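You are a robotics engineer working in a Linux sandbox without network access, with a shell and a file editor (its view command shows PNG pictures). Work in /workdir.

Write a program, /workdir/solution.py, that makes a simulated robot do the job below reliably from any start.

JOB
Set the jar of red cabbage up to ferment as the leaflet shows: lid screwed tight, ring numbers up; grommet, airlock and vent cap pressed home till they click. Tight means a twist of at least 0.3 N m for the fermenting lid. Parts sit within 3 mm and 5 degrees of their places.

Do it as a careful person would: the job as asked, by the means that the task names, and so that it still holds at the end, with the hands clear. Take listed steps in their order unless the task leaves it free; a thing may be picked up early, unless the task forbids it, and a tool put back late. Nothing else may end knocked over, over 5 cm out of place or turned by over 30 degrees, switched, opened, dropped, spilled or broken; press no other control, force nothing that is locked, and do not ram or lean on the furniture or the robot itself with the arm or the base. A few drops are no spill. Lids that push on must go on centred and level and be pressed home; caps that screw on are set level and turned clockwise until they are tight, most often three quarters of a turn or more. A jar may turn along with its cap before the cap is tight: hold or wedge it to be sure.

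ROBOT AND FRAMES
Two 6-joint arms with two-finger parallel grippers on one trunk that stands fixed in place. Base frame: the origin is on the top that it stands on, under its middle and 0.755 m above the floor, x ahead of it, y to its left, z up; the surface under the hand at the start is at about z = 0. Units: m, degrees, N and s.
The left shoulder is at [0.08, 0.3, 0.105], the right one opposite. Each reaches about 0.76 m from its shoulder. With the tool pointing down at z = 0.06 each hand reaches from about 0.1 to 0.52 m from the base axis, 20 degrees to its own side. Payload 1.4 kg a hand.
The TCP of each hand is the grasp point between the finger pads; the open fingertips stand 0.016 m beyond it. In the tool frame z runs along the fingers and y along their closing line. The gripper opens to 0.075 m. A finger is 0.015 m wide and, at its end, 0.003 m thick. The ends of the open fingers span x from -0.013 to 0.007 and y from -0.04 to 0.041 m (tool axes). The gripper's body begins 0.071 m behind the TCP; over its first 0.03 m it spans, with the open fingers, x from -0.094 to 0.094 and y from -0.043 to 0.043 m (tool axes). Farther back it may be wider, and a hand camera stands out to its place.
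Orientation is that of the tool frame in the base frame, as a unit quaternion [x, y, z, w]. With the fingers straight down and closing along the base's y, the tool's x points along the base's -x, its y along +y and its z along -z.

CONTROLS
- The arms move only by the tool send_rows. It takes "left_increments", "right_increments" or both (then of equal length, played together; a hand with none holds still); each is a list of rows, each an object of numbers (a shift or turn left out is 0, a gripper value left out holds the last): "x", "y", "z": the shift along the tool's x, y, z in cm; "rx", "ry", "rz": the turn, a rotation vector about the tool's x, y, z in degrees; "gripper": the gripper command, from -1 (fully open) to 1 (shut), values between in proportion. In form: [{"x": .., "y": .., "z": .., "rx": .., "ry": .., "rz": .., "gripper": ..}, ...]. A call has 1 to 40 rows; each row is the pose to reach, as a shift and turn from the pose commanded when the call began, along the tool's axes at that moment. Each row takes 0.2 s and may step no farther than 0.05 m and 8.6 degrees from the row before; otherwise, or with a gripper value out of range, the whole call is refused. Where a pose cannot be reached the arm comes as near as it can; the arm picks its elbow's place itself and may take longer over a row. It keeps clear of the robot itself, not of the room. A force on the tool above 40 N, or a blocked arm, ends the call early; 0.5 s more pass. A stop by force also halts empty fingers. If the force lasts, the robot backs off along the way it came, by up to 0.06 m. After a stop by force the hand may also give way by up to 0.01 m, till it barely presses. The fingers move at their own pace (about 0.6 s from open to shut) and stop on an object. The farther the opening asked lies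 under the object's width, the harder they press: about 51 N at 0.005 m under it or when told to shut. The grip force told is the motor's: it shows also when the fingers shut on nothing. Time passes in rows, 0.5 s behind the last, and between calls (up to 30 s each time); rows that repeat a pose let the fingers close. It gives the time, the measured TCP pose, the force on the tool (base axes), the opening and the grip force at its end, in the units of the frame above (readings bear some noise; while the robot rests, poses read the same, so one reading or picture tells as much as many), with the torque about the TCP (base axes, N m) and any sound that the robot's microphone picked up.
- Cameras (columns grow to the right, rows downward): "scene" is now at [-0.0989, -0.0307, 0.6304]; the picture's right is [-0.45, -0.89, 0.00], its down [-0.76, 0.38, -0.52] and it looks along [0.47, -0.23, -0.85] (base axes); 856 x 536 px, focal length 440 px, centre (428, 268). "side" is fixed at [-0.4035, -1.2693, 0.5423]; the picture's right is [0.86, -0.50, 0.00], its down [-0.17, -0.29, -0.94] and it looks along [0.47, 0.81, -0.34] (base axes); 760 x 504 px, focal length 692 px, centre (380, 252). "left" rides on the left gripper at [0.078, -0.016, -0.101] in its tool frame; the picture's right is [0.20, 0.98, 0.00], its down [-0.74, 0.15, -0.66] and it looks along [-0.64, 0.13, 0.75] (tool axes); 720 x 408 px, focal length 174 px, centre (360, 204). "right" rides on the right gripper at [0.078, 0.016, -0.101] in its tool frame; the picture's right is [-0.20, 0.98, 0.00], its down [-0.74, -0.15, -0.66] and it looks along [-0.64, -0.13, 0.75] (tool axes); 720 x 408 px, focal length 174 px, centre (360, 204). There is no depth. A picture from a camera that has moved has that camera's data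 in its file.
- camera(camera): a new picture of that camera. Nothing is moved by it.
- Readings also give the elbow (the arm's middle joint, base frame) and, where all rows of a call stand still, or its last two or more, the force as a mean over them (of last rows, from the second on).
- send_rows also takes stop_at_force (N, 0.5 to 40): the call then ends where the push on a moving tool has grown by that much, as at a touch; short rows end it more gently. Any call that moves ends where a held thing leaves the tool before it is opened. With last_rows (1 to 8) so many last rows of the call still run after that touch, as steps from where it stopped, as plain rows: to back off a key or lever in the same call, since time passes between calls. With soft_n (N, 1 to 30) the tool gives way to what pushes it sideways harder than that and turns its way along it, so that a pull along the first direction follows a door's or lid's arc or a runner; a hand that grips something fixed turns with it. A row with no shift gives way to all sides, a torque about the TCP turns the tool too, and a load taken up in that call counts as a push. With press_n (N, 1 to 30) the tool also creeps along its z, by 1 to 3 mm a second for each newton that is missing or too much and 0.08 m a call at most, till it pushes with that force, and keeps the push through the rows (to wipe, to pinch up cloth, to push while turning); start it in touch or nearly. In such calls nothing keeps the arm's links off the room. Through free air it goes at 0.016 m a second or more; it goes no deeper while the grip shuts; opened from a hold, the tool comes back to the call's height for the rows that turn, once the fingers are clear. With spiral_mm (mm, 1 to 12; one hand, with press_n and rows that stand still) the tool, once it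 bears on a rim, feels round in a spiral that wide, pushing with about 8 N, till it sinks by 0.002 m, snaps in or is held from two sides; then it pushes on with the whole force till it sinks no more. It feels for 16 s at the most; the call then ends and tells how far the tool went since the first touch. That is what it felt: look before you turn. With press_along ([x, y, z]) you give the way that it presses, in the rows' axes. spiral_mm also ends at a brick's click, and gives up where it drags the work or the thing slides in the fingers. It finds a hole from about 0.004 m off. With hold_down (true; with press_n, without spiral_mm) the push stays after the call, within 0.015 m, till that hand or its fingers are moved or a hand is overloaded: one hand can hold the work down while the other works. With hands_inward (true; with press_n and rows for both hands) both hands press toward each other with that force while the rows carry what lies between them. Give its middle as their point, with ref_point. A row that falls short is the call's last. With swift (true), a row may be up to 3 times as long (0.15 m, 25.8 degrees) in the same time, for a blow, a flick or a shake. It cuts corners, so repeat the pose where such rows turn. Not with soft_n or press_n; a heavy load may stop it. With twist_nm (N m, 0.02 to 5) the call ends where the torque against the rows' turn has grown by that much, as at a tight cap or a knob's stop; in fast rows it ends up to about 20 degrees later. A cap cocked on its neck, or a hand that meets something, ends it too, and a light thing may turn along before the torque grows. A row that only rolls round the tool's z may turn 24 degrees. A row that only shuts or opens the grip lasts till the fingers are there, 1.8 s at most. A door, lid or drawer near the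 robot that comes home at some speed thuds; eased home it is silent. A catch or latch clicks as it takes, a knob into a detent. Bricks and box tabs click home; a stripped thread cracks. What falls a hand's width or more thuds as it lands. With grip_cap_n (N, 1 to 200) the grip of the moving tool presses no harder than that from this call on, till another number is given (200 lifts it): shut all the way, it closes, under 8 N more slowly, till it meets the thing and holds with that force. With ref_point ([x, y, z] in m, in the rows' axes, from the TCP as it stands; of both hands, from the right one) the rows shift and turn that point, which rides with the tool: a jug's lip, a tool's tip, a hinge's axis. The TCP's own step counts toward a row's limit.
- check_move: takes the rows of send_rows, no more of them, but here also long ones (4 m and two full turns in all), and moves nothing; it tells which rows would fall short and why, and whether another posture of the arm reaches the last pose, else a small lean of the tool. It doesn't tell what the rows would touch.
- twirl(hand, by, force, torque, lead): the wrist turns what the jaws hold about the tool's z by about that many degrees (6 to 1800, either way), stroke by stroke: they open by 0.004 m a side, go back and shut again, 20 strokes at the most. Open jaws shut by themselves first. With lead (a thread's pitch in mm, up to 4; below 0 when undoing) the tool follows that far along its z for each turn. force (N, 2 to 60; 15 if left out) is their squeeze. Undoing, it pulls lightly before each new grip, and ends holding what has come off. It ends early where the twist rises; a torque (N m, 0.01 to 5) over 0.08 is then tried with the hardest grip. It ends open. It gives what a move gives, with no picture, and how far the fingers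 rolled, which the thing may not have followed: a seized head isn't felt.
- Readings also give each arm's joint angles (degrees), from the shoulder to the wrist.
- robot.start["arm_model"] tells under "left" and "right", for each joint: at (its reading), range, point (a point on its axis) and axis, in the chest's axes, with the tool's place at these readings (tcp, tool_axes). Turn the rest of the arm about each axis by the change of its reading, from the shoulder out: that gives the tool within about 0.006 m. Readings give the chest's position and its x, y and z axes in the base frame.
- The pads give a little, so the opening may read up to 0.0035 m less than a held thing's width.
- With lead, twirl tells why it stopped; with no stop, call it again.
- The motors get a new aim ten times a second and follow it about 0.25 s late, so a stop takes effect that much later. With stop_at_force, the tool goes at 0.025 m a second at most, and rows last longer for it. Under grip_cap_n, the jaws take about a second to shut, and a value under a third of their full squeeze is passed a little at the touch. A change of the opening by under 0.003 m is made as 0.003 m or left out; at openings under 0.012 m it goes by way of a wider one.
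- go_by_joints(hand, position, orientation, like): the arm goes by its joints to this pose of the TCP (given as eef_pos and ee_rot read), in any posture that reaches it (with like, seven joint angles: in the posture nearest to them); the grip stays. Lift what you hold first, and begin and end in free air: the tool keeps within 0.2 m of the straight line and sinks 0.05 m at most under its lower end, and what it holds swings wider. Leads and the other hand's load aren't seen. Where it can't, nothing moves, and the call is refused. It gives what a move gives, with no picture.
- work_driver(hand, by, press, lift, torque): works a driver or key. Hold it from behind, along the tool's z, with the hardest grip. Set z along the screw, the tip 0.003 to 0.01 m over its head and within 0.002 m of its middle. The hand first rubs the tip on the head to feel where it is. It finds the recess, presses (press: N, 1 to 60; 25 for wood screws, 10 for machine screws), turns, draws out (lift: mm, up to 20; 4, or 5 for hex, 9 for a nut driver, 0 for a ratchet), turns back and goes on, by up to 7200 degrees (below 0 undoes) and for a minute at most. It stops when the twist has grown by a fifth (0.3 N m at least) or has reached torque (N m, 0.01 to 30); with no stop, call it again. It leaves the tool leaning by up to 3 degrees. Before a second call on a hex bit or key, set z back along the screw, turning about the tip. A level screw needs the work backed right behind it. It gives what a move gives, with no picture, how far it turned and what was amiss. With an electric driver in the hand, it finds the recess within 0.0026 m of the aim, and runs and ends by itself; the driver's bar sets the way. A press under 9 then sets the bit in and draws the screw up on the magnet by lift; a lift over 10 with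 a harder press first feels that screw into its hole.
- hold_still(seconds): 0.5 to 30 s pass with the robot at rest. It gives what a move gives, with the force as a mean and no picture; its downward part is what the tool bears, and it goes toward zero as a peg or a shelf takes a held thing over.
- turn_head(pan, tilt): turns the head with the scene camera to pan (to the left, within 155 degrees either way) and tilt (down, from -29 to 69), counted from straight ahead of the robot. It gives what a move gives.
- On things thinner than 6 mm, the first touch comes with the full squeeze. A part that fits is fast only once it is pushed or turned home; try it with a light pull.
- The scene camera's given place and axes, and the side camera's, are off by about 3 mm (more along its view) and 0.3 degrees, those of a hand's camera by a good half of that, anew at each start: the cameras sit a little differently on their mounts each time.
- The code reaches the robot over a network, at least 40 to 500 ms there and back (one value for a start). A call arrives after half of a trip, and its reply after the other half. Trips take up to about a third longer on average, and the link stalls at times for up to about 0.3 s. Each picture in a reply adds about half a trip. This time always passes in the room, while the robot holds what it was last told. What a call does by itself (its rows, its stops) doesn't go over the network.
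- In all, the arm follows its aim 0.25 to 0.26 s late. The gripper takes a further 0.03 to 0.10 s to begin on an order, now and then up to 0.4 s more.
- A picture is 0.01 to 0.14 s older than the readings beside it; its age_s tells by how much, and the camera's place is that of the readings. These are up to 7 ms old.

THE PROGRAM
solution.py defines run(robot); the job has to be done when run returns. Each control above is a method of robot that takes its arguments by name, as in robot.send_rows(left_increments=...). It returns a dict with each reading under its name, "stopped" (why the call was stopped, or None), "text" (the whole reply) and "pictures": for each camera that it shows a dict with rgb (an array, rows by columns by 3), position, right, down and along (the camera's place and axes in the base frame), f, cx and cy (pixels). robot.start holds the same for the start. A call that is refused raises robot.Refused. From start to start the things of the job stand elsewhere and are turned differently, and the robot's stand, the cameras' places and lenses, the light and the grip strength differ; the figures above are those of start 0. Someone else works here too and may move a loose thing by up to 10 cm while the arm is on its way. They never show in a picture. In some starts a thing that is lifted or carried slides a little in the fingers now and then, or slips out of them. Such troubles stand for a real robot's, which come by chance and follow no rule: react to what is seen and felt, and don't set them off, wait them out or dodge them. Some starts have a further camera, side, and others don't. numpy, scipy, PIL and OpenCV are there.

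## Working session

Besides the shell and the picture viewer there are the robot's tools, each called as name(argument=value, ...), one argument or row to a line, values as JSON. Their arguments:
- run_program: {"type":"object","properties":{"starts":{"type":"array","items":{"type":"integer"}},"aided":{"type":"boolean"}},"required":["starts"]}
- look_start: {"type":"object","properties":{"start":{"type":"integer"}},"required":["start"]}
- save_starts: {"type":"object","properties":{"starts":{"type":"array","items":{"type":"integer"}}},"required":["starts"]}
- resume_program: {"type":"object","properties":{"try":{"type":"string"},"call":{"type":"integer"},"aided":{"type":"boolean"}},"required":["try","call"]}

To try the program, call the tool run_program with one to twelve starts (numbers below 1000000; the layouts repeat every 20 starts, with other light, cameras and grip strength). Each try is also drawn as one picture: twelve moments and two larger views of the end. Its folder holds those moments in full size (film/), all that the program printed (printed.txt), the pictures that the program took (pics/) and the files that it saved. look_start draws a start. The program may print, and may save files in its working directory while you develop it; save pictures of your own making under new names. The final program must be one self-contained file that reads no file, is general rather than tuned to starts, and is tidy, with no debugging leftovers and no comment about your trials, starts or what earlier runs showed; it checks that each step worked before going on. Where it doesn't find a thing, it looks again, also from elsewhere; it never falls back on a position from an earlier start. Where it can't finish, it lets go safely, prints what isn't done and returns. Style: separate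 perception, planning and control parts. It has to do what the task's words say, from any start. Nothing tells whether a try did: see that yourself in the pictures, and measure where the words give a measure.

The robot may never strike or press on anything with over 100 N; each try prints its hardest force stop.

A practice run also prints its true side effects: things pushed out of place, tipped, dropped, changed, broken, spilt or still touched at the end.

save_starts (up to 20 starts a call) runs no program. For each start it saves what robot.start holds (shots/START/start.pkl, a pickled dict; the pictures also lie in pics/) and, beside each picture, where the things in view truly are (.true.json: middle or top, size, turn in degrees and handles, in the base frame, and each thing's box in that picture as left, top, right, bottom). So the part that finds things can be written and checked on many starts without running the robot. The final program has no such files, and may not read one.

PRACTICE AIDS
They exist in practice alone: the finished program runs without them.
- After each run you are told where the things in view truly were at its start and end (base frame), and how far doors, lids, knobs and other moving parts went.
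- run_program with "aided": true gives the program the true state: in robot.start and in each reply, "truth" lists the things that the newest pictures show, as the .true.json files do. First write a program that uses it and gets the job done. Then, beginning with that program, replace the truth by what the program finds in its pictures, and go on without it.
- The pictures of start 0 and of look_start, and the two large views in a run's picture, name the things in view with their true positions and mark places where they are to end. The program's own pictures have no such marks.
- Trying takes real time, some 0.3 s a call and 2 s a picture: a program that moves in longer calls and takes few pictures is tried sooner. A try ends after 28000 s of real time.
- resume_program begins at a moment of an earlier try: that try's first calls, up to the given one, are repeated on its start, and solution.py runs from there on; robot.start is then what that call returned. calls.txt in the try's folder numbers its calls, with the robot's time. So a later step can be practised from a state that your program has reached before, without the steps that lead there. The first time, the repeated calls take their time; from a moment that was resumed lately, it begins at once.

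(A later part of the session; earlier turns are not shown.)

```bash
cd /workdir && cat src/p4_parts.py
```

```text
# ======================================================================================
# Perception: finding and measuring the parts
# ======================================================================================

SWELL = 0.5  # Pixels by which blur and shading may make a whole outline look wider or narrower.


def likeness(part, rgb):
    """How much (0 to 1) colours look like the part rather than like its surroundings."""
    colours = Colour.of(rgb)
    other = np.minimum(np.minimum(*[ground.misfit(colours) for ground in GROUNDS]) + 1, 14)
    return 1 / (1 + np.exp(np.minimum((part.colour.misfit(colours) - other) / 2, 30)))


class Edges:
    """The edges of a part that should show in a view, and where in the picture they are found."""

    def __init__(self, part, T, view, others, reach):
        self.view = view
        edges = part.shape.outline(T, view.eye)
        seen = view.sees(edges[0], others)
        points, runs, outs, self.outer = (column[seen] for column in edges)
        self.shown = seen[edges[3]].mean()
        if not self.shown:
            return
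        self.local = apply(inverse(T), points)
        at, self.normal = view.across(points, runs, outs)
        self.pixel = view.depth(T[:3, 3]) / view.focal
        self.reach = max(2.0, reach / self.pixel)
        step = max(0.5, self.reach / 30)
        band = int(np.clip(2 * MM / self.pixel, 2.5, 6) / step + 1.5)
        offsets = np.arange(-np.ceil(self.reach / step) - band - 1, np.ceil(self.reach / step) + band + 1.5) * step
        rgb = view.profiles(view.image, at, self.normal, offsets)
        like = np.cumsum(likeness(part, rgb), 1)
        inside = (like[:, band - 1:-band - 1] - like[:, :-2 * band]) / (band - 1)
        outside = (like[:, 2 * band:] - like[:, band + 1:1 - band]) / (band - 1)
        change = norm(rgb[:, 2:] - rgb[:, :-2])[:, band - 1:1 - band]
        fitting = np.where(self.outer[:, None], (0.4 + 0.6 * inside) * (1 - 0.4 * outside),
                           0.25 + 0.5 * np.maximum(inside, outside))
        self.offsets = offsets[band:-band]
        self.score = np.sqrt(change / (change + 40)) * fitting
        offset, strength = peak(np.sqrt(change) * fitting, self.offsets, 0.8 * self.reach)
        self.target = at + offset[:, None] * self.normal
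        self.trust = np.clip(strength / 1.2 - 0.7, 0, 1)
        self.contrast = (inside - outside)[:, inside.shape[1] // 2]

    def rate(self, T, steps, blur):
        """How well the picture's edges would agree with the part after each of many steps from pose T."""
        shifts = steps @ self.equations(T)[1][:, :6].T
        step = self.offsets[1] - self.offsets[0]
        score = cv2.GaussianBlur(self.score.astype(np.float32), (0, 1), blur / self.pixel / step)
        index = np.clip((shifts - self.offsets[0]) / step + 0.5, 0, len(self.offsets) - 1).astype(int)
        return score[np.arange(len(score)), index].mean(1) * self.shown

    def equations(self, T):
        """Misses in pixels, and their change with the part's pose and with the camera's."""
        points = apply(T, self.local)
        slope = self.view.slope(points, self.normal)
        rows = np.c_[slope, np.cross(points - T[:3, 3], slope), -slope, np.cross(slope, points - self.view.eye)]
        return dot(self.target - self.view.project(points), self.normal), rows


class Sighting:
    """Where a part is taken to be, and how well pictures bear that out.

    `match` is the share of its outline that has the part's colour on the inside only, `sharp` the
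    share that lies on an edge of the picture, and `shown` how many whole outlines were in sight.
    `seen` is its pose with the error of one camera's pose left in, so that it cancels for that hand.
    For a part that is `held`, `cov` is the doubt of how it lies in that hand.
    """

    def __init__(self, part, T, cov, held=False):
        self.part, self.T, self.seen, self.cov, self.held = part, T, T, cov, held
        self.match = self.sharp = self.shown = self.surprise = 0.0
        self.views, self.ends_told = [], False

    @property
    def place(self):
        return self.T[:3, 3]

    @property
    def axis(self):
        return self.T[:3, 2]

    @property
    def solid(self):
        return Solid(self.part.shape, self.T)

    @property
    def quality(self):
        return (0.4 * self.match + 0.6 * self.sharp) * min(1.0, 0.5 + self.shown / 2)

    def judge(self, found):
        self.edges = found  # DEV
        if found:
            weights = [edges.shown / edges.pixel for edges in found]
            fits = [edges.trust * (np.abs(edges.equations(self.T)[0]) < 0.9) for edges in found]
            self.shown = sum(edges.shown for edges in found)
            self.match = np.average([edges.contrast[edges.outer].mean() for edges in found], weights=weights)
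            self.sharp = np.average([fit.mean() for fit in fits], weights=weights)


def roughly(guess, views, others=()):
    """The pose, of those that the guess allows, at which most of the part's edges show in the views."""
    rng = np.random.default_rng(0)
    found = [Edges(guess.part, guess.T, view, others, 14 * MM) for view in views]
    found = [edges for edges in found if edges.shown > 0.08]
    mean, spread, prior = np.zeros(6), guess.cov, np.linalg.inv(guess.cov)
    for blur in (1.2, 0.8, 0.5) if found else ():
        steps = rng.multivariate_normal(mean, spread, 700)
        score = sum(edges.rate(guess.T, steps, blur * MM) for edges in found) / sum(edges.shown for edges in found)
        elite = steps[np.argsort(0.002 * dot(steps, steps @ prior) - score)[:15]]
        mean, spread = elite[:8].mean(0), np.cov(elite.T) + 0.1 * spread
    return Sighting(guess.part, nudged(guess.T, mean), guess.cov)


def fit_parts(guesses, views, others=(), reaches=(3, 2, 1.2, 1), starts=()):
    """Fits the poses of parts, and of the cameras too, to the parts' edges in the views. It begins at
    the guesses and the views' poses, or at the starts. The first part may ride with the first camera."""
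    sightings = [Sighting(guess.part, guess.T, guess.cov) for guess in guesses]
    cameras = [copy.copy(view) for view in views]
    unknowns, firsts = sightings + cameras, list(guesses) + list(views)
    for unknown, T in zip(unknowns, starts):
        unknown.T = T
    prior, links = block_diag(*[np.linalg.inv(first.cov) for first in firsts]), np.eye(6 * len(firsts))
    if guesses[0].held:
        links[:6, 6 * len(guesses):6 * len(guesses) + 6] = -carried(guesses[0].place - views[0].eye)

    def strays():
        aims = [first.T for first in firsts]
        if guesses[0].held:
            aims[0] = cameras[0].T @ inverse(views[0].T) @ aims[0]
        return np.concatenate([difference(aim, now.T) for aim, now in zip(aims, unknowns)])

    for reach in reaches:
        found = []
        for i, sighting in enumerate(sightings):
            rest = [other.solid for other in sightings if other is not sighting] + list(others)
            for j, camera in enumerate(cameras, len(sightings)):
                edges = Edges(sighting.part, sighting.T, camera, rest, reach * MM)
                if edges.shown > 0.08:
                    found.append((sighting, edges, np.r_[6 * i:6 * i + 6, 6 * j:6 * j + 6]))
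        for _ in range(3):
            information, pull = links.T @ prior @ links, links.T @ prior @ strays()
            for sighting, edges, index in found:
                misses, rows = edges.equations(sighting.T)
                weight = edges.trust * robust_weight(misses, 0.6 * edges.reach) / (0.4 * edges.reach) ** 2
                outer = weight * edges.outer
                weights = np.diag(weight) - np.outer(outer, outer) / (outer.sum() + SWELL ** -2)
                information[np.ix_(index, index)] += rows.T @ weights @ rows
                pull[index] += rows.T @ weights @ misses
            for unknown, step in zip(unknowns, np.linalg.solve(information, pull).reshape(-1, 6)):
                unknown.T = nudged(unknown.T, step)
    cov = np.linalg.inv(information)
    for i, sighting in enumerate(sightings):
        sighting.judge([edges for owner, edges, _ in found if owner is sighting])
        sighting.cov, sighting.surprise = cov[6 * i:6 * i + 6, 6 * i:6 * i + 6], strays() @ prior @ strays()
        sighting.seen, sighting.views = views[0].T @ inverse(cameras[0].T) @ sighting.T, cameras
    return sightings


def aligned(view, marks, others):
    """The view, shifted across its line of sight to where the most edges of some landmarks show."""
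    shifts = np.transpose(grid(*[np.arange(-7, 7.1, 0.5) * MM] * 2))
    steps = np.c_[shifts @ along_axis(view.eye, marks[-1].place - view.eye)[:3, :2].T, np.zeros((len(shifts), 3))]
    score, shown = 0, 1e-9
    for mark in marks:
        edges = Edges(mark.part, mark.T, view, [other.solid for other in marks if other is not mark] + others, 9 * MM)
        if edges.shown > 0.08:
            score, shown = score + edges.rate(mark.T, steps, 0.6 * MM), shown + edges.shown
    view = copy.copy(view)
    view.T = nudged(view.T, -steps[(score / shown - 0.002 * np.square(norm(shifts) / (2 * MM))).argmax()])
    return view


def gauge(guess, marks, views, others):
    """Fits a part together with landmarks on the jar, which set the frame. The cameras may be off by
    more than they think, and the part by more than its guess allows, so the fit is begun thrice."""
    def merit(sightings):
        weights = [mark.shown + 0.01 for mark in sightings[1:]]
        return (sightings[0].quality + np.average([mark.sharp for mark in sightings[1:]], weights=weights)
                - 0.002 * sightings[0].surprise)

    views = [copy.copy(view) for view in views]
    for view in views:
        view.cov = view.cov + spread_of(1.5 * MM, 0.15 * DEG)
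    shifted = [aligned(view, marks, [guess.solid] + others) for view in views]
    start = shifted[0].T @ inverse(views[0].T) @ guess.T if guess.held else guess.T
    wide = Sighting(guess.part, guess.T, 9 * guess.cov, guess.held)
    rough = roughly(Sighting(guess.part, start, wide.cov), shifted, [mark.solid for mark in marks] + others)
    rest = [known.T for known in marks + shifted]
    tries = [fit_parts([first] + marks, views, others, reaches, starts) for first, reaches, starts in (
        (guess, (4, 3, 2, 1.2, 1), ()), (guess, (3, 2, 1.2, 1), [start] + rest), (wide, (3, 2, 1.2, 1), [rough.T] + rest))]
    say("    merits", np.array([merit(sightings) for sightings in tries]))  # DEV
    return tries[np.argmax([merit(sightings) - handicap for sightings, handicap in zip(tries, (0, 0, 0.06))])]


def sunk_float(views):
    """The pose of the float, if it shows pale yellow through the airlock's wall near its place."""
    T = home(FLOAT)
    steps = np.transpose(grid(*[np.arange(-4, 4.1, 0.4) * MM] * 2, np.arange(-3, 3.1, 0.75) * MM))
    falls = []
    for view in views:
        points, runs, outs, outer = FLOAT.shape.outline(T, view.eye)
        used = outer & view.sees(points) & (points[:, Z] > T[Z, 3] - 6 * MM)
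        if used.any():
            smooth = cv2.GaussianBlur(view.image, (0, 0), 0.7) + 6
            yellow = np.log(smooth[..., :2].mean(-1) / smooth[..., 2])
            band = view.across(points[used], runs[used], outs[used])[1] * MM * view.focal / view.depth(T[:3, 3])
            at = view.project(points[used] + steps[:, None])
            falls.append(np.clip(view.sample(yellow, at - band) - view.sample(yellow, at + band), -0.1, 0.15))
    score = np.hstack(falls).mean(1) if falls else np.zeros(len(steps))
    say("    sunk float %.3f" % score.max(), steps[score.argmax()] / MM)  # DEV
    return pose(steps[score.argmax()]) @ T if score.max() > 0.035 else None


def toppled(shape, T, inset):
    """The pose near T in which a shape lies still on the board, on the table or across the board's edge.
    Where it is nearly in balance, its tilt is left as it is."""
    axis, centre = T[:3, Z], apply(T, [shape.centre_of_mass])[0]
    hinge = unit(np.cross(UP, axis))
    if abs(axis[Z]) > np.cos(35 * DEG):
        hinge = np.eye(3)[1 - (np.abs(centre[:2]) - BOARD_HALF).argmax()]
    outward = np.cross(hinge, UP)
    tilt, changes = np.round(np.arctan2(axis @ outward, axis[Z]) / DEG) * DEG, np.arange(-12, 13) * DEG
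    for _ in range(3):
        poses = pose(centre, np.c_[outward, hinge, UP]) @ turn(Y, tilt + changes) @ pose(-shape.centre_of_mass)
        points = apply(poses, shape.surface)
        lifts = (ground(points, inset) - points[..., Z]).max(1)
        best = (lifts + 0.13 * shape.radius * np.abs(changes)).argmin()
        tilt += changes[best]
        if abs(changes[best]) < changes[-1]:
            break
    return pose(UP * lifts[best]) @ poses[best]


def settled(part, T):
    """The same for a part whose place is known only so well that it may be just on the board's edge or just off it."""
    near_edge = abs((np.abs(T[:2, 3]) - BOARD_HALF).max()) < part.shape.reach + 4 * MM
    return min((toppled(part.shape, T, inset * MM) for inset in ((-2, 3) if near_edge else (0,))),
               key=lambda S: abs(S[Z, 3] - T[Z, 3]) + part.shape.radius * angle_between(S[:3, Z], T[:3, Z]))


def rested(part, T, slack=4 * MM):
    """A guess that a part lies still near a pose. On even ground, that fixes its height and tilt."""
    T = settled(part, T)
    even = np.ptp(ground(apply(T, part.shape.corners * 1.1))) < 1 * MM
    height, tilt = (0.4 * MM, 0.6 * DEG) if even else (1.2 * MM, 2.5 * DEG)
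    return Sighting(part, T, spread_of((slack, slack, height), (tilt, tilt, 8 * DEG)))


def ways_to_rest(part, spot):
    """Poses in which a part can rest near a spot, each with its handicap."""
    beyond = np.abs(spot[:2]) - BOARD_HALF
    shifts = (0, -12 * MM, 12 * MM) if -12 * MM < beyond.max() < part.shape.reach + 12 * MM else (0,)
    outward = np.eye(3)[beyond.argmax()] * np.sign(spot)
    found = []
    for tilt, handicap in part.rests.items():
        for heading in np.arange(16 if np.sin(tilt) > 0.1 else 1) * np.pi / 8:
            axis, ways = Shape.revolve((np.sin(tilt), np.cos(tilt)), heading), []
            for shift in shifts:
                way = settled(part, along_axis(spot + shift * outward - axis * part.shape.centre_of_mass[Z], axis))
                if all(abs(way[Z, 3] - other[Z, 3]) > 3 * MM for other in ways):
                    ways.append(way)
            found += [(way, handicap) for way in ways]
    return found


def likeness_map(part, view):
    if part not in view.maps:
        view.maps[part] = likeness(part, cv2.GaussianBlur(view.image, (0, 0), 0.8)).astype(np.float16)
    return view.maps[part].astype(np.float32)


def covering(part, T, views, maps, others):
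    """A pose shifted level to where the part's outline best encloses its colour, and how well it does."""
    shifts = np.transpose(grid(*[np.arange(-18, 19, 3) * MM] * 2, [0]))
    score, shown = np.zeros(len(shifts)), 0.5
    for view, like in zip(views, maps):
        points, runs, outs, outer = part.shape.outline(T, view.eye)
        seen = outer & view.sees(points, others)
        if seen.any():
            band = view.across(points[seen], runs[seen], outs[seen])[1] * 2.5 * MM * view.focal / view.depth(T[:3, 3])
            at = view.project(points[seen] + shifts[:, None])
            score += (view.sample(like, at - band) - view.sample(like, at + band)).sum(1) / outer.sum()
            shown += seen.sum() / outer.sum()
    return pose(shifts[score.argmax()]) @ T, score.max() / shown


def blobs(part, view):
    """Spots on the table where the view shows a patch of about the part's colour and size."""
    mask = (likeness_map(part, view) > 0.5).astype(np.uint8)
    mask = cv2.morphologyEx(cv2.morphologyEx(mask, cv2.MORPH_CLOSE, np.ones((3, 3))), cv2.MORPH_OPEN, np.ones((3, 3)))
    _, _, stats, centres = cv2.connectedComponentsWithStats(mask)
    rays = np.c_[(centres[1:] - view.centre) / view.focal, np.ones(len(centres) - 1)]
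    depth = (BOARD_TOP + 6 * MM - view.eye[2]) / np.minimum(rays @ view.T[2, :3], -1e-3)
    spots = view.eye + depth[:, None] * rays @ view.T[:3, :3].T
    area = stats[1:, cv2.CC_STAT_AREA] * (depth / view.focal) ** 2 / norm(rays)
    share = area / (np.pi * part.shape.radius * max(part.shape.radius, part.shape.height / 2))
    fits = (share > 0.2) & (share < 2.5) & (np.abs(spots[:, :2]) < WORK_AREA).all(1) & view.sees(spots, SCREENS[1:])
    return spots[fits], np.exp(-np.log(share[fits]) ** 2)


def sharpest(views, point, count, others=()):
    """The views that show a point best, each from another direction."""
    points = point + np.r_[np.eye(3), -np.eye(3)[:2]] * 12 * MM
    worth = np.array([view.sees(points, others).mean() ** 2 * view.focal / norm(point - view.eye) * (view.fit > 0.5)
                      for view in views]) * np.linspace(0.8, 1, len(views))
    rays = np.array([view.eye - point for view in views])
    chosen = []
    while len(chosen) < count and worth.any():
        chosen.append(worth.argmax())
        worth *= np.clip(angle_between(rays, rays[chosen[-1]]) / (30 * DEG) - 0.1, 0, 1)
    return [views[i] for i in chosen]


def fit_resting(start, views, others):
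    """The best fit near a start of a part that lies still. It may lean on something else, though seldom."""
    part, lying = start.part, start
    for reaches in ((3, 2), (2, 1.2, 1)):
        lying = fit_parts([rested(part, lying.T)], views, others, reaches)[0]
    leaning = fit_parts([Sighting(part, start.T, spread_of(5 * MM, 8 * DEG))], views, others)[0]
    return leaning if leaning.quality > lying.quality + 0.15 and len(views) > 1 else lying


def right_way_round(part, T, view):
    """How strongly a view bears out (above zero) or belies which end of the float or ring is its top.
    The float's underside has a dark bore, and the ring's top has white numbers."""
    facing = unit(view.eye - T[:3, 3]) @ T[:3, Z]
    detail = abs(facing) * MM * view.focal / view.depth(T[:3, 3])
    radii, around = grid(np.array((2, 3.5, 5, 6, 8.5) if part is FLOAT else (19.5, 20.5, 21.5, 22.5, 23)) * MM, circle(1, 0.13))
    points = apply(T, Shape.revolve(np.c_[radii, np.full(len(radii), np.sign(facing) * part.shape.height / 2)], around))
    if detail < (0.3 if part is FLOAT else 0.6) or view.sees(points).mean() < 0.9:
        return 0.0
    red, green, blue = view.sample(view.image, view.project(points)).T + 1
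    if part is FLOAT:
        bore = radii < 7 * MM
        top = np.percentile((red + green)[bore], 15) / np.median((red + green)[~bore]) - 0.67
    else:
        top = np.ptp(np.percentile(np.log((red + 5) / (blue + 5)), (30, 95))) - 0.22
    return np.sign(facing) * detail * np.clip(top, -0.2, 0.2)


def righted(sighting):
    """The sighting, turned end over end if its views call for that."""
    if sighting.part in (FLOAT, RING):
        vote = sum(right_way_round(sighting.part, sighting.T, view) for view in sighting.views)
        if vote < -0.02:
            sighting.T, sighting.seen = sighting.T @ turn(X, np.pi), sighting.seen @ turn(X, np.pi)
        sighting.ends_told = abs(vote) > 0.02
    return sighting


def examine(part, views, spot, others):
    """The best fit of a part that rests near a spot, whichever way it lies."""
    maps = [cv2.GaussianBlur(likeness_map(part, view), (0, 0), max(0.5, 1.2 * MM * view.focal / view.depth(spot)))
            for view in views]
    ways = [(*covering(part, T, views, maps, others), handicap) for T, handicap in ways_to_rest(part, spot)]
    tried, fits = [], []
    for T, _, handicap in sorted(ways, key=lambda way: way[2] - way[1]):
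        if len(tried) < 7 and sum(angle_between(T[:3, Z], axis) < 30 * DEG for axis in tried) < 3:
            tried.append(T[:3, Z])
            start = roughly(Sighting(part, T, rested(part, T, 3 * MM).cov), views, others)
            fits.append((fit_resting(start, views, others), handicap))
    return righted(max(fits, key=lambda fit: fit[0].quality - fit[1])[0])


def search(part, views, others=()):
    """The best sighting of a part that rests anywhere in the views, or None."""
    spots, worth = (np.concatenate(column) for column in zip(*[blobs(part, view) for view in views]))
    for body in others:
        worth = worth * (body.distance(spots) > 0)
    best = None
    for _ in range(5):
        near = norm(spots[:, None] - spots) < 15 * MM
        if not worth.any() or (best and best.quality > 0.7):
            break
        group = near[(near @ worth * (worth > 0)).argmax()]
        spot = np.average(spots[group], 0, worth[group])
        worth, chosen = worth * ~group, sharpest(views, spot, 4, others)
        sighting = chosen and examine(part, chosen, spot, others)
        if sighting and sighting.quality > (best.quality if best else 0.3):
            best = sighting
    return best


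def look_over(known, view, earlier, others):
    """Fits a resting part anew in a fresh view together with earlier ones. Gives None if the fresh
    view shows that it is no longer there."""
    part, views = known.part, [view] + earlier
    guess = Sighting(part, known.T, spread_of(np.array([5, 5, 0.5]) * MM, np.array([1, 1, 6]) * DEG))
    alone = fit_parts([roughly(guess, [view], others)], [view], others)[0]
    joint = max((fit_resting(start, views, others) for start in (known, alone)), key=lambda fit: fit.quality)
    if joint.quality < 0.7:
        afresh = examine(part, views, known.place, others)
        joint = afresh if afresh.quality > joint.quality + 0.06 else joint
    fresh = fit_parts([Sighting(part, joint.T, spread_of(0.2 * MM, 0.2 * DEG))], joint.views[:1], others, (1,))[0]
    known.debug = "fresh %.2f alone %.2f sh %.1f surprise %.0f" % (fresh.quality, alone.quality, alone.shown, joint.surprise)  # DEV
    if alone.shown < 0.25 or (fresh.quality > max(0.25, alone.quality - 0.2) and joint.surprise < 40):
        return righted(joint)
    return righted(alone) if alone.quality > 0.55 else None
```

```bash
cd /workdir && cat src/p1_z_parts.py dev/hooks.py
```

```text
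class Colour:
    """A range of colours: middle and spread of log(red/green), log(blue/green) and log(brightness),
    and how the first two drift with the third."""

    def __init__(self, middle, spread, drift):
        self.middle = np.float32(middle)
        self.whiten = np.float32(np.array([(1, 0, 0), (0, 1, 0), (-drift[0], -drift[1], 1)]) / spread)

    @staticmethod
    def of(rgb):
        red, green, blue = np.moveaxis(np.maximum(rgb, 0) + 6, -1, 0)
        return np.log(np.stack([red / green, blue / green, (red + green + blue) / 360], -1))

    def misfit(self, colours):
        return np.square((colours - self.middle) @ self.whiten) @ np.ones(3, np.float32)


GROUNDS = (Colour((-0.09, -0.16, -0.3), (0.022, 0.03, 0.35), (-0.06, 0.11)),
           Colour((0.43, -0.35, -0.95), (0.1, 0.11, 0.4), (-0.2, 0.12)))


class Part:
    """What is known of a part beforehand. `rests` are the tilts of its axis (degrees) at which it can
    lie still, each with a handicap for being unusual. `waists` are the stretches by which it can be
    carried (width, from and to; in mm). Its weight is in newtons."""

    def __init__(self, name, section, colour, rests, waists, weight=0.1):
        self.name, self.shape, self.colour, self.weight = name, Shape(section), colour, weight
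        self.rests = {tilt * DEG: handicap for tilt, handicap in rests.items()}
        self.waists = np.array(waists) * MM


PLATE = Part("press plate", [(0, 0), (35.1, 0), (35.1, 2.6), (6.2, 2.6), (6.2, 42), (0, 42)],
             Colour((-0.41, -0.72, -0.5), (0.065, 0.11, 0.4), (0.08, 0.34)),
             {0: 0, 126: 0.05}, [(12.4, 22, 40)])
WEIGHT = Part("stoneware weight", [(7.1, 0), (33, 0), (33, 12.5), (12.9, 12.5), (12.9, 31), (7.1, 31)],
              Colour((0.115, -0.325, -0.15), (0.03, 0.036, 0.35), (-0.06, 0.14)),
              {0: 0, 90: 0.08, 137: 0.05, 180: 0.08}, [(25.8, 17, 29), (66, 2, 11)], 1.1)
LID = Part("fermenting lid", [(7.2, 16), (41.5, 16), (41.5, 0), (44.9, 0), (44.9, 19), (21.5, 19), (21.5, 37.7),
                              (15.8, 37.7), (15.8, 49), (7.2, 49)],
           Colour((0.04, -0.12, 0.05), (0.027, 0.032, 0.33), (-0.06, 0.11)),
           {0: 0, 141: 0.05, 180: 0.08}, [(45, 23, 37), (31.6, 39, 48)], 0.35)
RING = Part("day counter ring", [(16.55, 0), (25.9, 0), (25.9, 10), (16.55, 10)],
            Colour((-0.39, 0.35, -0.6), (0.13, 0.11, 0.55), (0.21, -0.12)), {0: 0, 90: 0.12}, [(51.8, 0, 10)])
GROMMET = Part("grommet", [(4.6, 0), (6.2, 0), (6.2, 9.5), (11.6, 9.5), (11.6, 17), (4.6, 17)],
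               Colour((0.05, -0.085, -1.6), (0.05, 0.055, 0.38), (-0.04, 0.04)),
               {0: 0, 60: 0.06, 90: 0.03, 180: 0.06}, [(23.2, 9.5, 17), (12.4, 0, 7)])
AIRLOCK = Part("airlock", [(0, 0), (2.3, 0), (3.9, 2.7), (3.9, 14.8), (8.2, 14.8), (8.2, 19.4), (15, 26.2), (15, 77),
                           (14, 77), (14, 30), (0, 30)],
               Colour((-0.04, -0.05, 0.3), (0.03, 0.027, 0.24), (-0.03, 0.06)),
               {90: 0, 180: 0.08}, [(30, 28, 74), (7.8, 2, 9)])
FLOAT = Part("airlock float", [(0, 26.5), (7.4, 26.5), (7.4, 0), (9.8, 0), (9.8, 28), (0, 28)],
             Colour((0.245, -1.25, -0.35), (0.055, 0.25, 0.45), (-0.04, 0.16)), {0: 0, 90: 0.03}, [(19.8, 3, 25)])
CAP = Part("vent cap", [(0, 8), (16.5, 8), (16.5, 0), (19.1, 0), (19.1, 11), (0, 11)],
           Colour((1.0, -0.2, -0.65), (0.22, 0.07, 0.5), (-0.11, 0.14)), {0: 0, 90: 0.12, 180: 0.08}, [(38.2, 0, 11)])
PARTS = (PLATE, RING, CAP, FLOAT, WEIGHT, LID, AIRLOCK, GROMMET)
ROLLERS = (GROMMET, AIRLOCK, FLOAT)
JAR = Part("jar", [(38.1, 0), (39.6, 0), (39.6, 2.2), (38.1, 2.2)],
           Colour((0.02, -0.09, 0.15), (0.07, 0.05, 0.3), (0, 0.05)), {}, [])
JAR_WALL = Solid(Shape([(37.5, 0), (54, 0), (54, 30), (41, 38), (40, 52), (37.5, 52)]), pose((0, 0, 111 * MM)))


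class Step:
    """How a part is held and where it goes. Lengths are given in mm.

    `width` is the part's where it is gripped, with the fingertips one of the heights `tips` over its
    foot, and `crown` the opening at which both fingertips bear on its top. `entry` and `seat` are the
    heights of its foot over the foot of its base where the two begin to overlap and where it is home.
    `bore` is the radius on which they fit, below zero if the part goes into its base and not over
    it, and `play` the gap between them.
    """

    def __init__(self, part, base, finish, width, tips, crown, leans, squeeze, entry, seat, bore, play):
        self.part, self.base, self.finish = part, base, finish
        self.tips, self.leans, self.squeeze = np.array(tips) * MM, np.array(leans) * DEG, squeeze
        self.width, self.crown, self.entry, self.seat = np.array([width, crown, entry, seat]) * MM
        self.bore, self.play = bore * MM, play * MM

    def goal(self, base_pose, height):
        """The part's pose with its foot at a height over the foot of its base."""
        return base_pose @ pose((0, 0, height + (self.part.shape.height - self.base.shape.height) / 2))

    def offset(self, base_pose, part_pose):
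        """Where the part's foot is, in the axes of its base and from the foot of that."""
        foot = apply(inverse(base_pose) @ part_pose, [(0, 0, -self.part.shape.height / 2)])[0]
        return foot + (0, 0, self.base.shape.height / 2)

    def engaged(self, base_pose, part_pose):
        """Whether the part has gone into its base, or over it."""
        offset = self.offset(base_pose, part_pose)
        depth = self.entry - offset[Z]
        return (3 * MM < depth < self.entry - self.seat + 8 * MM and norm(offset[:2]) < self.play + 4 * MM + 0.2 * depth
                and angle_between(base_pose[:3, Z], part_pose[:3, Z]) < 20 * DEG)


STEEP, MIDDLING, SLOPING = (15, 8, 22, 0, 30), (18, 12, 25, 6, 32), (30, 24, 36, 18, 44)
SIDEWAYS = (75, 65, 85, 55, 95, 110, -75, -65, -85, -55, -95, -110)
LEAFLET = (
    #    part    base     finish   width tips          crown leans             squeeze entry seat  bore   play
    Step(PLATE,   JAR,     "loose", 12.4, [24],         0,  STEEP,               30, 2.2, -42.5, -35.1, 2.4),
    Step(WEIGHT,  PLATE,   "loose", 25.8, [16],         17, STEEP,               50, 42,  3.2,   7.1,   0.9),
    Step(LID,     JAR,     "screw", 45.0, [22],         20, STEEP,               50, 2.2, -13.6, 41.5,  1.2),
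    Step(RING,    LID,     "set",   51.8, [2],          39, MIDDLING,            25, 49,  37.7,  16.5,  0.8),
    Step(GROMMET, LID,     "click", 23.2, [10.5],       13, MIDDLING + SIDEWAYS, 5,  49,  41,    -6.2,  1.0),
    Step(AIRLOCK, GROMMET, "click", 30.0, [42, 54, 32], 26, SIDEWAYS,            50, 17,  2.2,   -3.9,  2.0),
    Step(FLOAT,   AIRLOCK, "drop",  19.8, [16],         0,  SLOPING + SIDEWAYS,  15, 77,  33.5,  -9.9,  3.1),
    Step(CAP,     AIRLOCK, "click", 38.2, [2],          13, SLOPING,             25, 77,  69,    16.5,  1.2),
)
STEP_OF = {step.part: step for step in LEAFLET}


def home(part):
    """The pose at which a part is to end."""
    if part is JAR:
        return pose((0, 0, JAR_RIM))
    return STEP_OF[part].goal(home(STEP_OF[part].base), STEP_OF[part].seat)


# ---- dev hooks
import pickle as _pk, time as _time
np.set_printoptions(linewidth=200,precision=2,suppress=True)
_LOG=[]; _TRUTH={}; _txt=open('log.txt','w'); _G={'calls':0,'tag':'survey','rows':[],'n':0}
def say(*a): print(*a,file=_txt,flush=True)
_call=Rig.call
def _c(self,control,**k):
    _G['calls']+=1
    r=_call(self,control,**k)
    if 'clock' in r: _G['moved']=_G['calls']
    for t in r.get('truth',[]) or []: _TRUTH[t['name']]=dict(t,at=_G['calls'])
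    if r.get('stopped'): say('STOPPED',r['stopped'])
    for key in r:
        if key not in self.robot.start and key not in('pictures',) and 'mean force' not in key and 'joints allow' not in key and key!='taken': say('  key',key,r[key])
    for w in ('click','thud','crack','sound'):
        if w in r.get('text',''): say('  SOUND',[l for l in r['text'].split('\n') if w in l]); break
    return r
Rig.call=_c
_look=Rig.look
_pf=open('log.pkl','wb')
def _l(self,camera,things=(),picture=None):
    p=picture or self.picture(camera)
    v=_look(self,camera,things,p)
    p=dict(p); p['rgb']=cv2.imencode('.png',p['rgb'],[cv2.IMWRITE_PNG_COMPRESSION,1])[1]
    v.n=len(_LOG); _LOG.append(1)
    _pk.dump(dict(tag=_G['tag'],cam=camera,pic=p,last={k:x for k,x in self.readings.items() if k not in('pictures','text','truth')},truth=dict(_TRUTH),T=v.T,cov=v.cov,fit=v.fit,base=self.sight.base,
        gain=np.median(self.sight.gains[camera],0) if self.sight.gains[camera] else 1,states={k:m.state.copy() for k,m in self.sight.models.items()},blocks=[(b.corners,b.planes) for b in v.blocks]),_pf); _pf.flush()
    if v.fit<0.6: say('  pic',v.n,camera,'fit %.2f'%v.fit)
    return v
Rig.look=_l
def begin(room):
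    _G['room']=room; st=room.rig.robot.start
    _pk.dump({k:v for k,v in st.items() if k!='pictures'},open('start.pkl','wb'))
    for t in st.get('truth',[]) or []: _TRUTH[t['name']]=dict(t,at=0)
def _key(r): return '%.1f_%.4f_%.4f'%(r['clock'],r['left_eef_pos'][0],r['right_eef_pos'][0])
def save_state():
    room=_G['room']; rig=room.rig; st=rig.robot.start
    d=dict(start={k:st[k] for k in('arm_model','chest position')},pictures={c:st['pictures'][c] for c in SIDES},base=rig.sight.base,gains=rig.sight.gains,
        models={k:{a:getattr(m,a) for a in('state','cov','seen_at') if hasattr(m,a)} for k,m in rig.sight.models.items()},
        hands={k:{a:getattr(h,a) for a in('aim','bias','way','load','lost')} for k,h in rig.hands.items()},calls=_G.get('moved',0),truth=_TRUTH,
        loose={p.name:(s.T,s.cov) for p,s in room.loose.items()},placed={p.name:(s.T,s.cov) for p,s in room.placed.items()})
    _pk.dump(d,open('state_%s.pkl'%_key(rig.readings),'wb'))
_prepare=prepare
def prepare(robot):
    if robot.start['clock']<1: return _prepare(robot)
    import glob
    num=lambda k: np.array([float(x) for x in k.split('_')])*(.002,1,1)
    f=min(glob.glob('/workdir/runs/*/state_*.pkl'),key=lambda f: norm(num(f.split('state_')[1][:-4])-num(_key(robot.start))))
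    say('resumed',_key(robot.start),f); d=_pk.load(open(f,'rb'))
    robot.start.update(d['start']); robot.start['pictures']=d['pictures']; rig=Rig(robot); S=rig.sight; S.base,S.gains=d['base'],d['gains']
    S.models={l.name:ArmModel(S.arms[l.name],S.base,l.told) for l in S.lenses.values()}; S.models['scene']=HeadModel(S.base)
    for k,x in d['models'].items(): S.models[k].__dict__.update(x)
    for k,x in d['hands'].items(): rig.hands[k].__dict__.update(x)
    room=Room(rig); P={p.name:p for p in(*PARTS,JAR)}; _G['calls']=d['calls']; _TRUTH.update(d['truth'])
    room.loose,room.placed=({P[n]:Sighting(P[n],*x) for n,x in d[k].items()} for k in('loose','placed'))
    begin(room); return room
def mark(step):
    _G['tag']=step.part.name; _G['rows']=[]; _G['n']=LEAFLET.index(step)+1; save_state()
    say('==',step.part.name,'t=%.0f'%_G['room'].rig.readings['clock'],'resume at',_G.get('moved',0),'cpu %.0f'%_time.process_time())
def in_tool(tool,goal):
    d=difference(tool,goal); return np.r_[goal[:3,:3].T@d[:3]/MM,goal[:3,:3].T@d[3:]/DEG]
def tell(s):
    out='%s q%.2f (m%.2f s%.2f sh%.1f) at %s tilt %.1f'%(s.part.name.split()[-1],s.quality,s.match,s.sharp,s.shown,np.round(s.place/MM,1),angle_between(s.axis,UP)/DEG)
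    t=_TRUTH.get({'jar':'jar of red cabbage'}.get(s.part.name,s.part.name)); b=_TRUTH.get('fermenting board')
    if t and b and s.part is not JAR: out+=' | true %s tilt %s%s'%(np.round((np.array(t['centre'])-np.r_[b['centre'][:2],0])/MM),t['tilt'],'' if t['at']>=_G['calls']-2 else ' (old)')
    return out
def _crop(v,ss,size=230):
    c=v.project(ss[0].place[None])[0]; r=max(ss[0].part.shape.reach*1.45,.028)*v.focal/v.depth(ss[0].place)*max(1,norm(ss[0].place-v.eye)/v.depth(ss[0].place))**.7
    sc=size/2/r; up=unit(v.project(ss[0].place[None]+UP*1e-3)[0]-c); R=np.array([[-up[1],up[0]],[-up[0],-up[1]]])*sc
    M=np.c_[R,size/2-R@c]
    im=cv2.warpAffine((np.clip(v.image/255,0,1)**.75*255).astype(np.uint8),M,(size,size),flags=cv2.INTER_CUBIC)
    for q,col in zip(ss,[(255,0,255)]+[(0,255,255)]*9):
        P=q.part.shape.outline(q.T,v.eye)[0]; ok=v.sees(P,[o.solid for o in ss if o is not q])
        for p in v.project(P[ok])@M[:,:2].T+M[:,2]: cv2.circle(im,(int(p[0]*16),int(p[1]*16)),11,col,-1,cv2.LINE_AA,4)
    return im
_ff=open('fits.pkl','wb')
def note(label,ss,expected=None):
    vs={}
    for s in ss:
        for e in getattr(s,'edges',[]): vs.setdefault(e.view.n,e.view)
    say(' ',label,'c%d'%_G['calls'],'pics',list(vs),tell(ss[0]),*(['moved',in_tool(ss[0].seen@turn(Z,0),expected)[:5]] if expected is not None else []))
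    if ss[1:]: say('      ',*['%s s%.2f sh%.1f'%(s.part.name.split()[-1],s.sharp,s.shown)+(str(np.round(s.place/MM,1)) if s.part is PLATE else '') for s in ss[1:]],'cam',np.round(difference(ss[0].seen,ss[0].T)[:3]/MM,1))
    _pk.dump(dict(label=label,tag=_G['tag'],parts=[(s.part.name,s.T,s.quality) for s in ss],views={n:v.T for n,v in vs.items()}),_ff); _ff.flush()
    for n,v in list(vs.items())[:1 if label=='look' else 2]:
        im=_crop(v,ss); cv2.putText(im,'%s %d'%(label,n),(3,14),0,.45,(255,255,0),1); _G['rows'].append(im)
    ims=_G['rows'][-30:]; ims=ims+[np.zeros_like(ims[0])]*(-len(ims)%6) if ims else []
    if ims: cv2.imwrite('ov%d.jpg'%_G['n'],np.vstack([np.hstack(ims[i:i+6]) for i in range(0,len(ims),6)])[...,::-1])
def truly(part):
    t=_TRUTH.get(part.name); b=_TRUTH.get('fermenting board')
    return 'true %s tilt %s%s'%(np.round((np.array(t['centre'])-np.r_[b['centre'][:2],0])/MM),t['tilt'],'' if t['at']>=_G['calls']-2 else ' (old)') if t and b else ''
def finish():
    room=_G.get('room')
    if room:
        room.rig.picture('scene'); say('== end t=%.0f cpu %.0f calls %d'%(room.rig.readings['clock'],_time.process_time(),_G['calls']))
        for st in LEAFLET: say('  FINAL',st.part.name,truly(st.part))
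_run=run
def run(robot):
    try: _run(robot)
    except Exception as e:
        import traceback; say(traceback.format_exc()); print('CRASH',repr(e)[:80])
```

```bash
cd /workdir && cat src/p0_geometry.py src/p1_things.py
```

```text
"""Sets a jar of red cabbage up to ferment, in the order of its leaflet.

The file has five parts: geometry, models (of the things and the robot), perception, planning
and control. The job itself is put together from them at the end.

Lengths are in metres and angles in radians, except in tables marked mm. The world frame has its
origin on the table under the middle of the board, x across the board and z up.
"""
import copy
import functools
import itertools

import cv2
import numpy as np
from scipy.linalg import block_diag
from scipy.sparse.csgraph import dijkstra
from scipy.spatial import ConvexHull
from scipy.spatial.transform import Rotation

# ======================================================================================
# Geometry
# ======================================================================================

MM = 1e-3
DEG = np.pi / 180
UP = np.array([0.0, 0.0, 1.0])
X, Y, Z = 0, 1, 2


def norm(v):
    return np.linalg.norm(v, axis=-1)


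def unit(v):
    return v / (norm(v)[..., None] + 1e-12)


def dot(a, b):
    return (a * b).sum(-1)


def angle_between(a, b):
    return np.arccos(np.clip(dot(unit(a), unit(b)), -1, 1))


def pose(place=(0, 0, 0), axes=np.eye(3)):
    """4 x 4 pose(s) from a place and a rotation matrix."""
    place, axes = np.asarray(place, float), np.asarray(axes, float)
    out = np.zeros(np.broadcast_shapes(place.shape[:-1], axes.shape[:-2]) + (4, 4))
    out[..., :3, :3], out[..., :3, 3], out[..., 3, 3] = axes, place, 1
    return out


def turn(axis, angle):
    """Pose(s) of a turn about the X, Y or Z axis."""
    i, j = (axis + 1) % 3, (axis + 2) % 3
    out = np.zeros(np.shape(angle) + (4, 4))
    out[..., axis, axis] = out[..., 3, 3] = 1
    out[..., i, i] = out[..., j, j] = np.cos(angle)
    out[..., j, i] = np.sin(angle)
    out[..., i, j] = -out[..., j, i]
    return out


def inverse(T):
    axes = np.swapaxes(T[..., :3, :3], -1, -2)
    return pose(-(axes @ T[..., :3, 3:])[..., 0], axes)


def apply(T, points):
    """Points (n x 3) carried by one pose or by each of many."""
    return np.asarray(points, float) @ np.swapaxes(T[..., :3, :3], -1, -2) + T[..., None, :3, 3]


def spin(vector):
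    """Rotation matrix of a rotation vector."""
    return cv2.Rodrigues(np.asarray(vector, float))[0]


def spin_vector(axes):
    return Rotation.from_matrix(axes).as_rotvec()


def nudged(T, step):
    """A pose shifted by step[:3] and turned about its own origin by step[3:], in world axes."""
    return pose(T[:3, 3] + step[:3], spin(step[3:]) @ T[:3, :3])


def difference(A, B):
    """The step that nudges pose B to pose A."""
    return np.r_[A[:3, 3] - B[:3, 3], spin_vector(A[:3, :3] @ B[:3, :3].T)]


def carried(lever):
    """The matrix that turns a step of a body into the step of a frame that rides on it, a lever away."""
    rates = np.eye(6)
    rates[:3, 3:] = np.cross(lever, np.eye(3))
    return rates


def in_axes_of(T):
    """The matrix that turns a step along a pose's own axes into one along the world's."""
    return np.kron(np.eye(2), T[:3, :3])


def along_axis(place, axis):
    """A pose whose z is the given axis and whose y is level."""
    axis = unit(np.asarray(axis, float))
    side = np.cross(UP, axis)
    side = unit(side) if norm(side) > 1e-6 else np.array([0.0, 1.0, 0.0])
    return pose(place, np.c_[np.cross(side, axis), side, axis])


def grid(*values):
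    """Every combination of the values, as one flat array for each."""
    return [a.ravel() for a in np.meshgrid(*values, indexing="ij")]


def circle(radius, spacing):
    """Angles that divide a circle into arcs of about a length."""
    return np.linspace(0, 2 * np.pi, max(14, int(2 * np.pi * radius / spacing)), endpoint=False)


def spread_of(place, tilt):
    """The covariance of a pose from the spread of its place and of its tilt."""
    return np.diag(np.r_[np.broadcast_to(place, 3), np.broadcast_to(tilt, 3)] ** 2)


def robust_weight(residual, scale):
    return 1 / (1 + (residual / scale) ** 2) ** 2


class Block:
    """A convex body, kept as its corners and the planes that bound it."""

    def __init__(self, corners, planes=None):
        self.corners = np.asarray(corners, float)
        if planes is None:
            planes = np.unique(np.round(ConvexHull(self.corners).equations, 6), axis=0)
        self.planes = planes

    @classmethod
    def box(cls, xs, ys, zs):
        """From its spans in mm."""
        return cls(np.transpose(grid(xs, ys, zs)) * MM)

    @classmethod
    def drum(cls, x, y, radius, zs):
        """An upright cylinder, in mm."""
        around, z = grid(np.arange(10) * np.pi / 5, zs)
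        return cls(np.c_[x + radius * np.cos(around), y + radius * np.sin(around), z] * MM)

    def moved(self, T):
        return Block(apply(T, self.corners), self.planes @ inverse(T))

    def grown(self, margin):
        return Block(self.corners, self.planes - (0, 0, 0, margin))

    def distance(self, points):
        """How far points lie outside; near the corners it errs on the short side."""
        return (points @ self.planes[:, :3].T + self.planes[:, 3]).max(-1)

    def hides(self, eye, points):
        """Which points lie behind the body as seen from the eye."""
        height = self.planes[:, :3] @ eye + self.planes[:, 3]
        rate = (points - eye) @ self.planes[:, :3].T
        crossing = -height / np.where(np.abs(rate) < 1e-12, 1e-12, rate)
        enter = np.where(rate < 0, crossing, 0).max(-1)
        leave = np.where(rate < 0, 1, crossing).min(-1)
        return enter < leave


# ======================================================================================
# Models: the board and what is fixed to it
# ======================================================================================

BOARD_HALF = np.array([120, 310]) * MM
BOARD_TOP = 12 * MM
BOARD_COLOUR = np.array([110.0, 122.0, 106.0])
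JAR_RIM = 136 * MM
WORK_AREA = np.array([330, 640]) * MM
LEAFLET_FACE = np.array([(266.8, -140, 3.3), (266.8, 280.4, 3.3), (418.1, 280.4, 265.6), (418.1, -140, 265.6)]) * MM

BOARD = Block.box((-120, 120), (-310, 310), (-10, 12))
HOLDER = Block.box((-56, 56), (-56, 56), (0, 38))
CABBAGE = Block.box((-44, 44), (-44, 44), (12, 86))
GLASS = Block.drum(0, 0, 50, (80, 138))
SOCKETS = [Block.drum(50, -120, 17, (0, 32)), Block.drum(-69, -201, 15, (0, 20))]
BACKDROP = [Block.box((258, 700), (-900, 900), (0, 130)), Block.box((300, 700), (-900, 900), (0, 450))]
HEAD_POST = Block.drum(-20, 0, 70, (0, 700))
SCREENS = [BOARD.grown(-2 * MM), Block(np.r_[LEAFLET_FACE, LEAFLET_FACE + (0.1, 0, 0)])]


def ground(points, inset=0.0):
    """The height of board or table under some points."""
    inside = (BOARD_HALF - np.abs(points[..., :2])).min(-1) - inset
    return BOARD_TOP * np.clip(inside / (1.5 * MM), 0, 1)


def board_edges(eye):
    """Lines (from, to, side on which it is darker) that can be seen from the eye whatever the
    stage of the job: the outlines of board, holder and leaflet."""
    lines = []
    for k, sign in zip(*grid((X, Y), (-1, 1))):
        out, run = np.eye(3)[k] * sign, np.eye(3)[1 - k]
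        if eye @ out > BOARD_HALF[k]:
            middle, dark = out * (BOARD_HALF[k] - 0.4 * MM) + 11.2 * MM * UP, out - UP
        else:
            middle = out * (BOARD_HALF[k] - 2.4 * MM) + 10 * MM * UP
            dark = unit(np.cross(eye - middle, run))
            dark *= np.sign(dark @ out)
            middle += 2 * MM * dark
        lines.append((middle - run * BOARD_HALF[1 - k], middle + run * BOARD_HALF[1 - k], dark))
        if eye @ out > 70 * MM:
            middle = (55.6 * out + 36.6 * UP) * MM
            lines.append((middle - run * 52 * MM, middle + run * 52 * MM, out - UP))
    for a, b in zip(LEAFLET_FACE, np.roll(LEAFLET_FACE, -1, 0)):
        lines.append((a, b, unit(a + b - 2 * LEAFLET_FACE.mean(0))))
    return lines


# ======================================================================================
# Models: the parts
# ======================================================================================

class Shape:
    """A solid of revolution, given by its section (radius, height in mm; anticlockwise).
    Its frame lies on its axis at half its height, with z toward the end that is to be on top."""

    def __init__(self, section):
        section = np.array(section, float) * MM
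        self.radius, self.height = section.max(0)
        self.section = section - (0, self.height / 2)
        self.reach = norm(self.section).max()
        self.normals = unit(np.roll(self.section, -1, 0) - self.section)[:, ::-1] * (1, -1)
        self.cell = 0.25 * MM
        self.filled = np.zeros((int(self.radius / self.cell) + 3, int(self.height / self.cell) + 5), np.uint8)
        cv2.fillPoly(self.filled, [np.round(section[:, ::-1] / self.cell + (2, 0)).astype(np.int32)], 1)
        self.outlines = {}
        around, k = grid(np.arange(12) * np.pi / 6, np.flatnonzero(section[:, 0] > 0))
        self.corners = self.revolve(self.section[k], around)
        self.spacing = np.clip(self.reach / 11, 1.2 * MM, 3.5 * MM)
        rings = np.concatenate([np.linspace(a, b, int(norm(b - a) / self.spacing) + 1, endpoint=False)
                                for a, b in zip(self.section, np.roll(self.section, -1, 0))])
        self.surface = np.concatenate([self.revolve(ring, circle(ring[0], self.spacing)) for ring in rings])
        radii, heights = np.nonzero(self.filled)
        self.centre_of_mass = UP * ((np.average(heights, weights=radii) - 2) * self.cell - self.height / 2)

    @staticmethod
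    def revolve(in_section, around):
        radius, height = np.moveaxis(np.asarray(in_section), -1, 0)
        return np.stack(np.broadcast_arrays(radius * np.cos(around), radius * np.sin(around), height), -1)

    def contains(self, points):
        i = np.minimum(norm(points[..., :2]) / self.cell + 0.5, self.filled.shape[0] - 1).astype(int)
        j = np.clip((points[..., 2] + self.height / 2) / self.cell + 2.5, 0, self.filled.shape[1] - 1).astype(int)
        return self.filled[i, j] > 0

    def distance(self, points):
        """How far points (in the shape's frame) lie outside the solid."""
        flat = np.stack([norm(points[..., :2]), points[..., 2]], -1)[..., None, :] - self.section
        sides = np.roll(self.section, -1, 0) - self.section
        share = np.clip(dot(flat, sides) / dot(sides, sides), 0, 1)
        return norm(flat - share[..., None] * sides).min(-1) * np.where(self.contains(points), -1, 1)

    def outline(self, T, eye):
        """The edges that show from the eye when the shape has pose T: their points, runs and outward
        directions in the world, and which of them lie against the background."""
        local = apply(inverse(T), [eye])[0]
        key = (round(np.arctan2(local[2], norm(local[:2])) / (2 * DEG)), round(np.log(norm(local)) / 0.15))
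        if key not in self.outlines:
            self.outlines[key] = self.trace(self.revolve(
                np.exp(key[1] * 0.15) * np.array([np.cos(key[0] * 2 * DEG), np.sin(key[0] * 2 * DEG)]), 0))
        points, runs, outs, outer = self.outlines[key]
        T = T @ turn(Z, np.arctan2(local[1], local[0]))
        return apply(T, points), runs @ T[:3, :3].T, outs @ T[:3, :3].T, outer

    def trace(self, eye):
        """Rims and flanks as seen from an eye in the shape's x-z plane."""
        found = []
        for i, (corner, normal) in enumerate(zip(self.section, self.normals)):
            before, after = self.normals[i - 1], self.section[(i + 1) % len(self.section)]
            if corner[0] > 0 and before[0] * normal[1] - before[1] * normal[0] > 0:
                around = circle(corner[0], self.spacing)
                points = self.revolve(corner, around)
                faces = sum(dot(self.revolve(n, around), eye - points) > 0 for n in (before, normal))
                sharp = (faces == 1) | ((faces == 2) & (before @ normal < 0.5))
                found.append([a[sharp] for a in (points, self.revolve((1, 0), around + np.pi / 2),
                                                 self.revolve(unit(before + normal), around), faces == 1)])
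            grazing = (normal @ corner - normal[1] * eye[2]) / (normal[0] * eye[0] + 1e-12)
            if normal[0] > 0.05 and abs(grazing) < 1:
                count = max(1, int(norm(after - corner) / self.spacing))
                share, around = grid((np.arange(count) + 0.5) / count, np.arccos(grazing) * np.array([-1, 1]))
                found.append([self.revolve(corner + share[:, None] * (after - corner), around),
                              self.revolve(unit(after - corner), around), self.revolve(normal, around), share > 0])
        points, runs, outs, rims = (np.concatenate(column) for column in zip(*found))
        rays = unit(eye - points)[:, None] * np.arange(0, 2 * self.reach, 0.8 * MM)[:, None]
        hidden = self.contains((points + 0.6 * MM * outs)[:, None] + rays).any(1)
        outer = rims & ~self.contains((points + 1.5 * MM * outs)[:, None] - rays).any(1)
        return [a[~hidden] for a in (points, runs, outs, outer)]


class Solid:
    """A shape at a pose; it serves wherever a Block does."""

    def __init__(self, shape, T):
        self.shape, self.T = shape, T
        self.corners = apply(T, shape.corners)

    def moved(self, T):
        return Solid(self.shape, T @ self.T)

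    def distance(self, points):
        local = apply(inverse(self.T), points)
        distance = norm(local) - self.shape.reach
        near = distance < 30 * MM
        distance[near] = self.shape.distance(local[near])
        return distance

    def hides(self, eye, points):
        eye, points = apply(inverse(self.T), [eye])[0], apply(inverse(self.T), points)
        rays, reach = unit(points - eye), self.shape.reach
        near = norm(np.cross(rays, eye)) < reach
        lengths = -dot(rays[near], eye)[:, None] + np.arange(-reach, reach, 1 * MM)
        inside = self.shape.contains(eye + rays[near, None] * lengths[..., None])
        near[near] = (inside & (lengths < norm(points[near] - eye)[:, None])).any(1)
        return near
```

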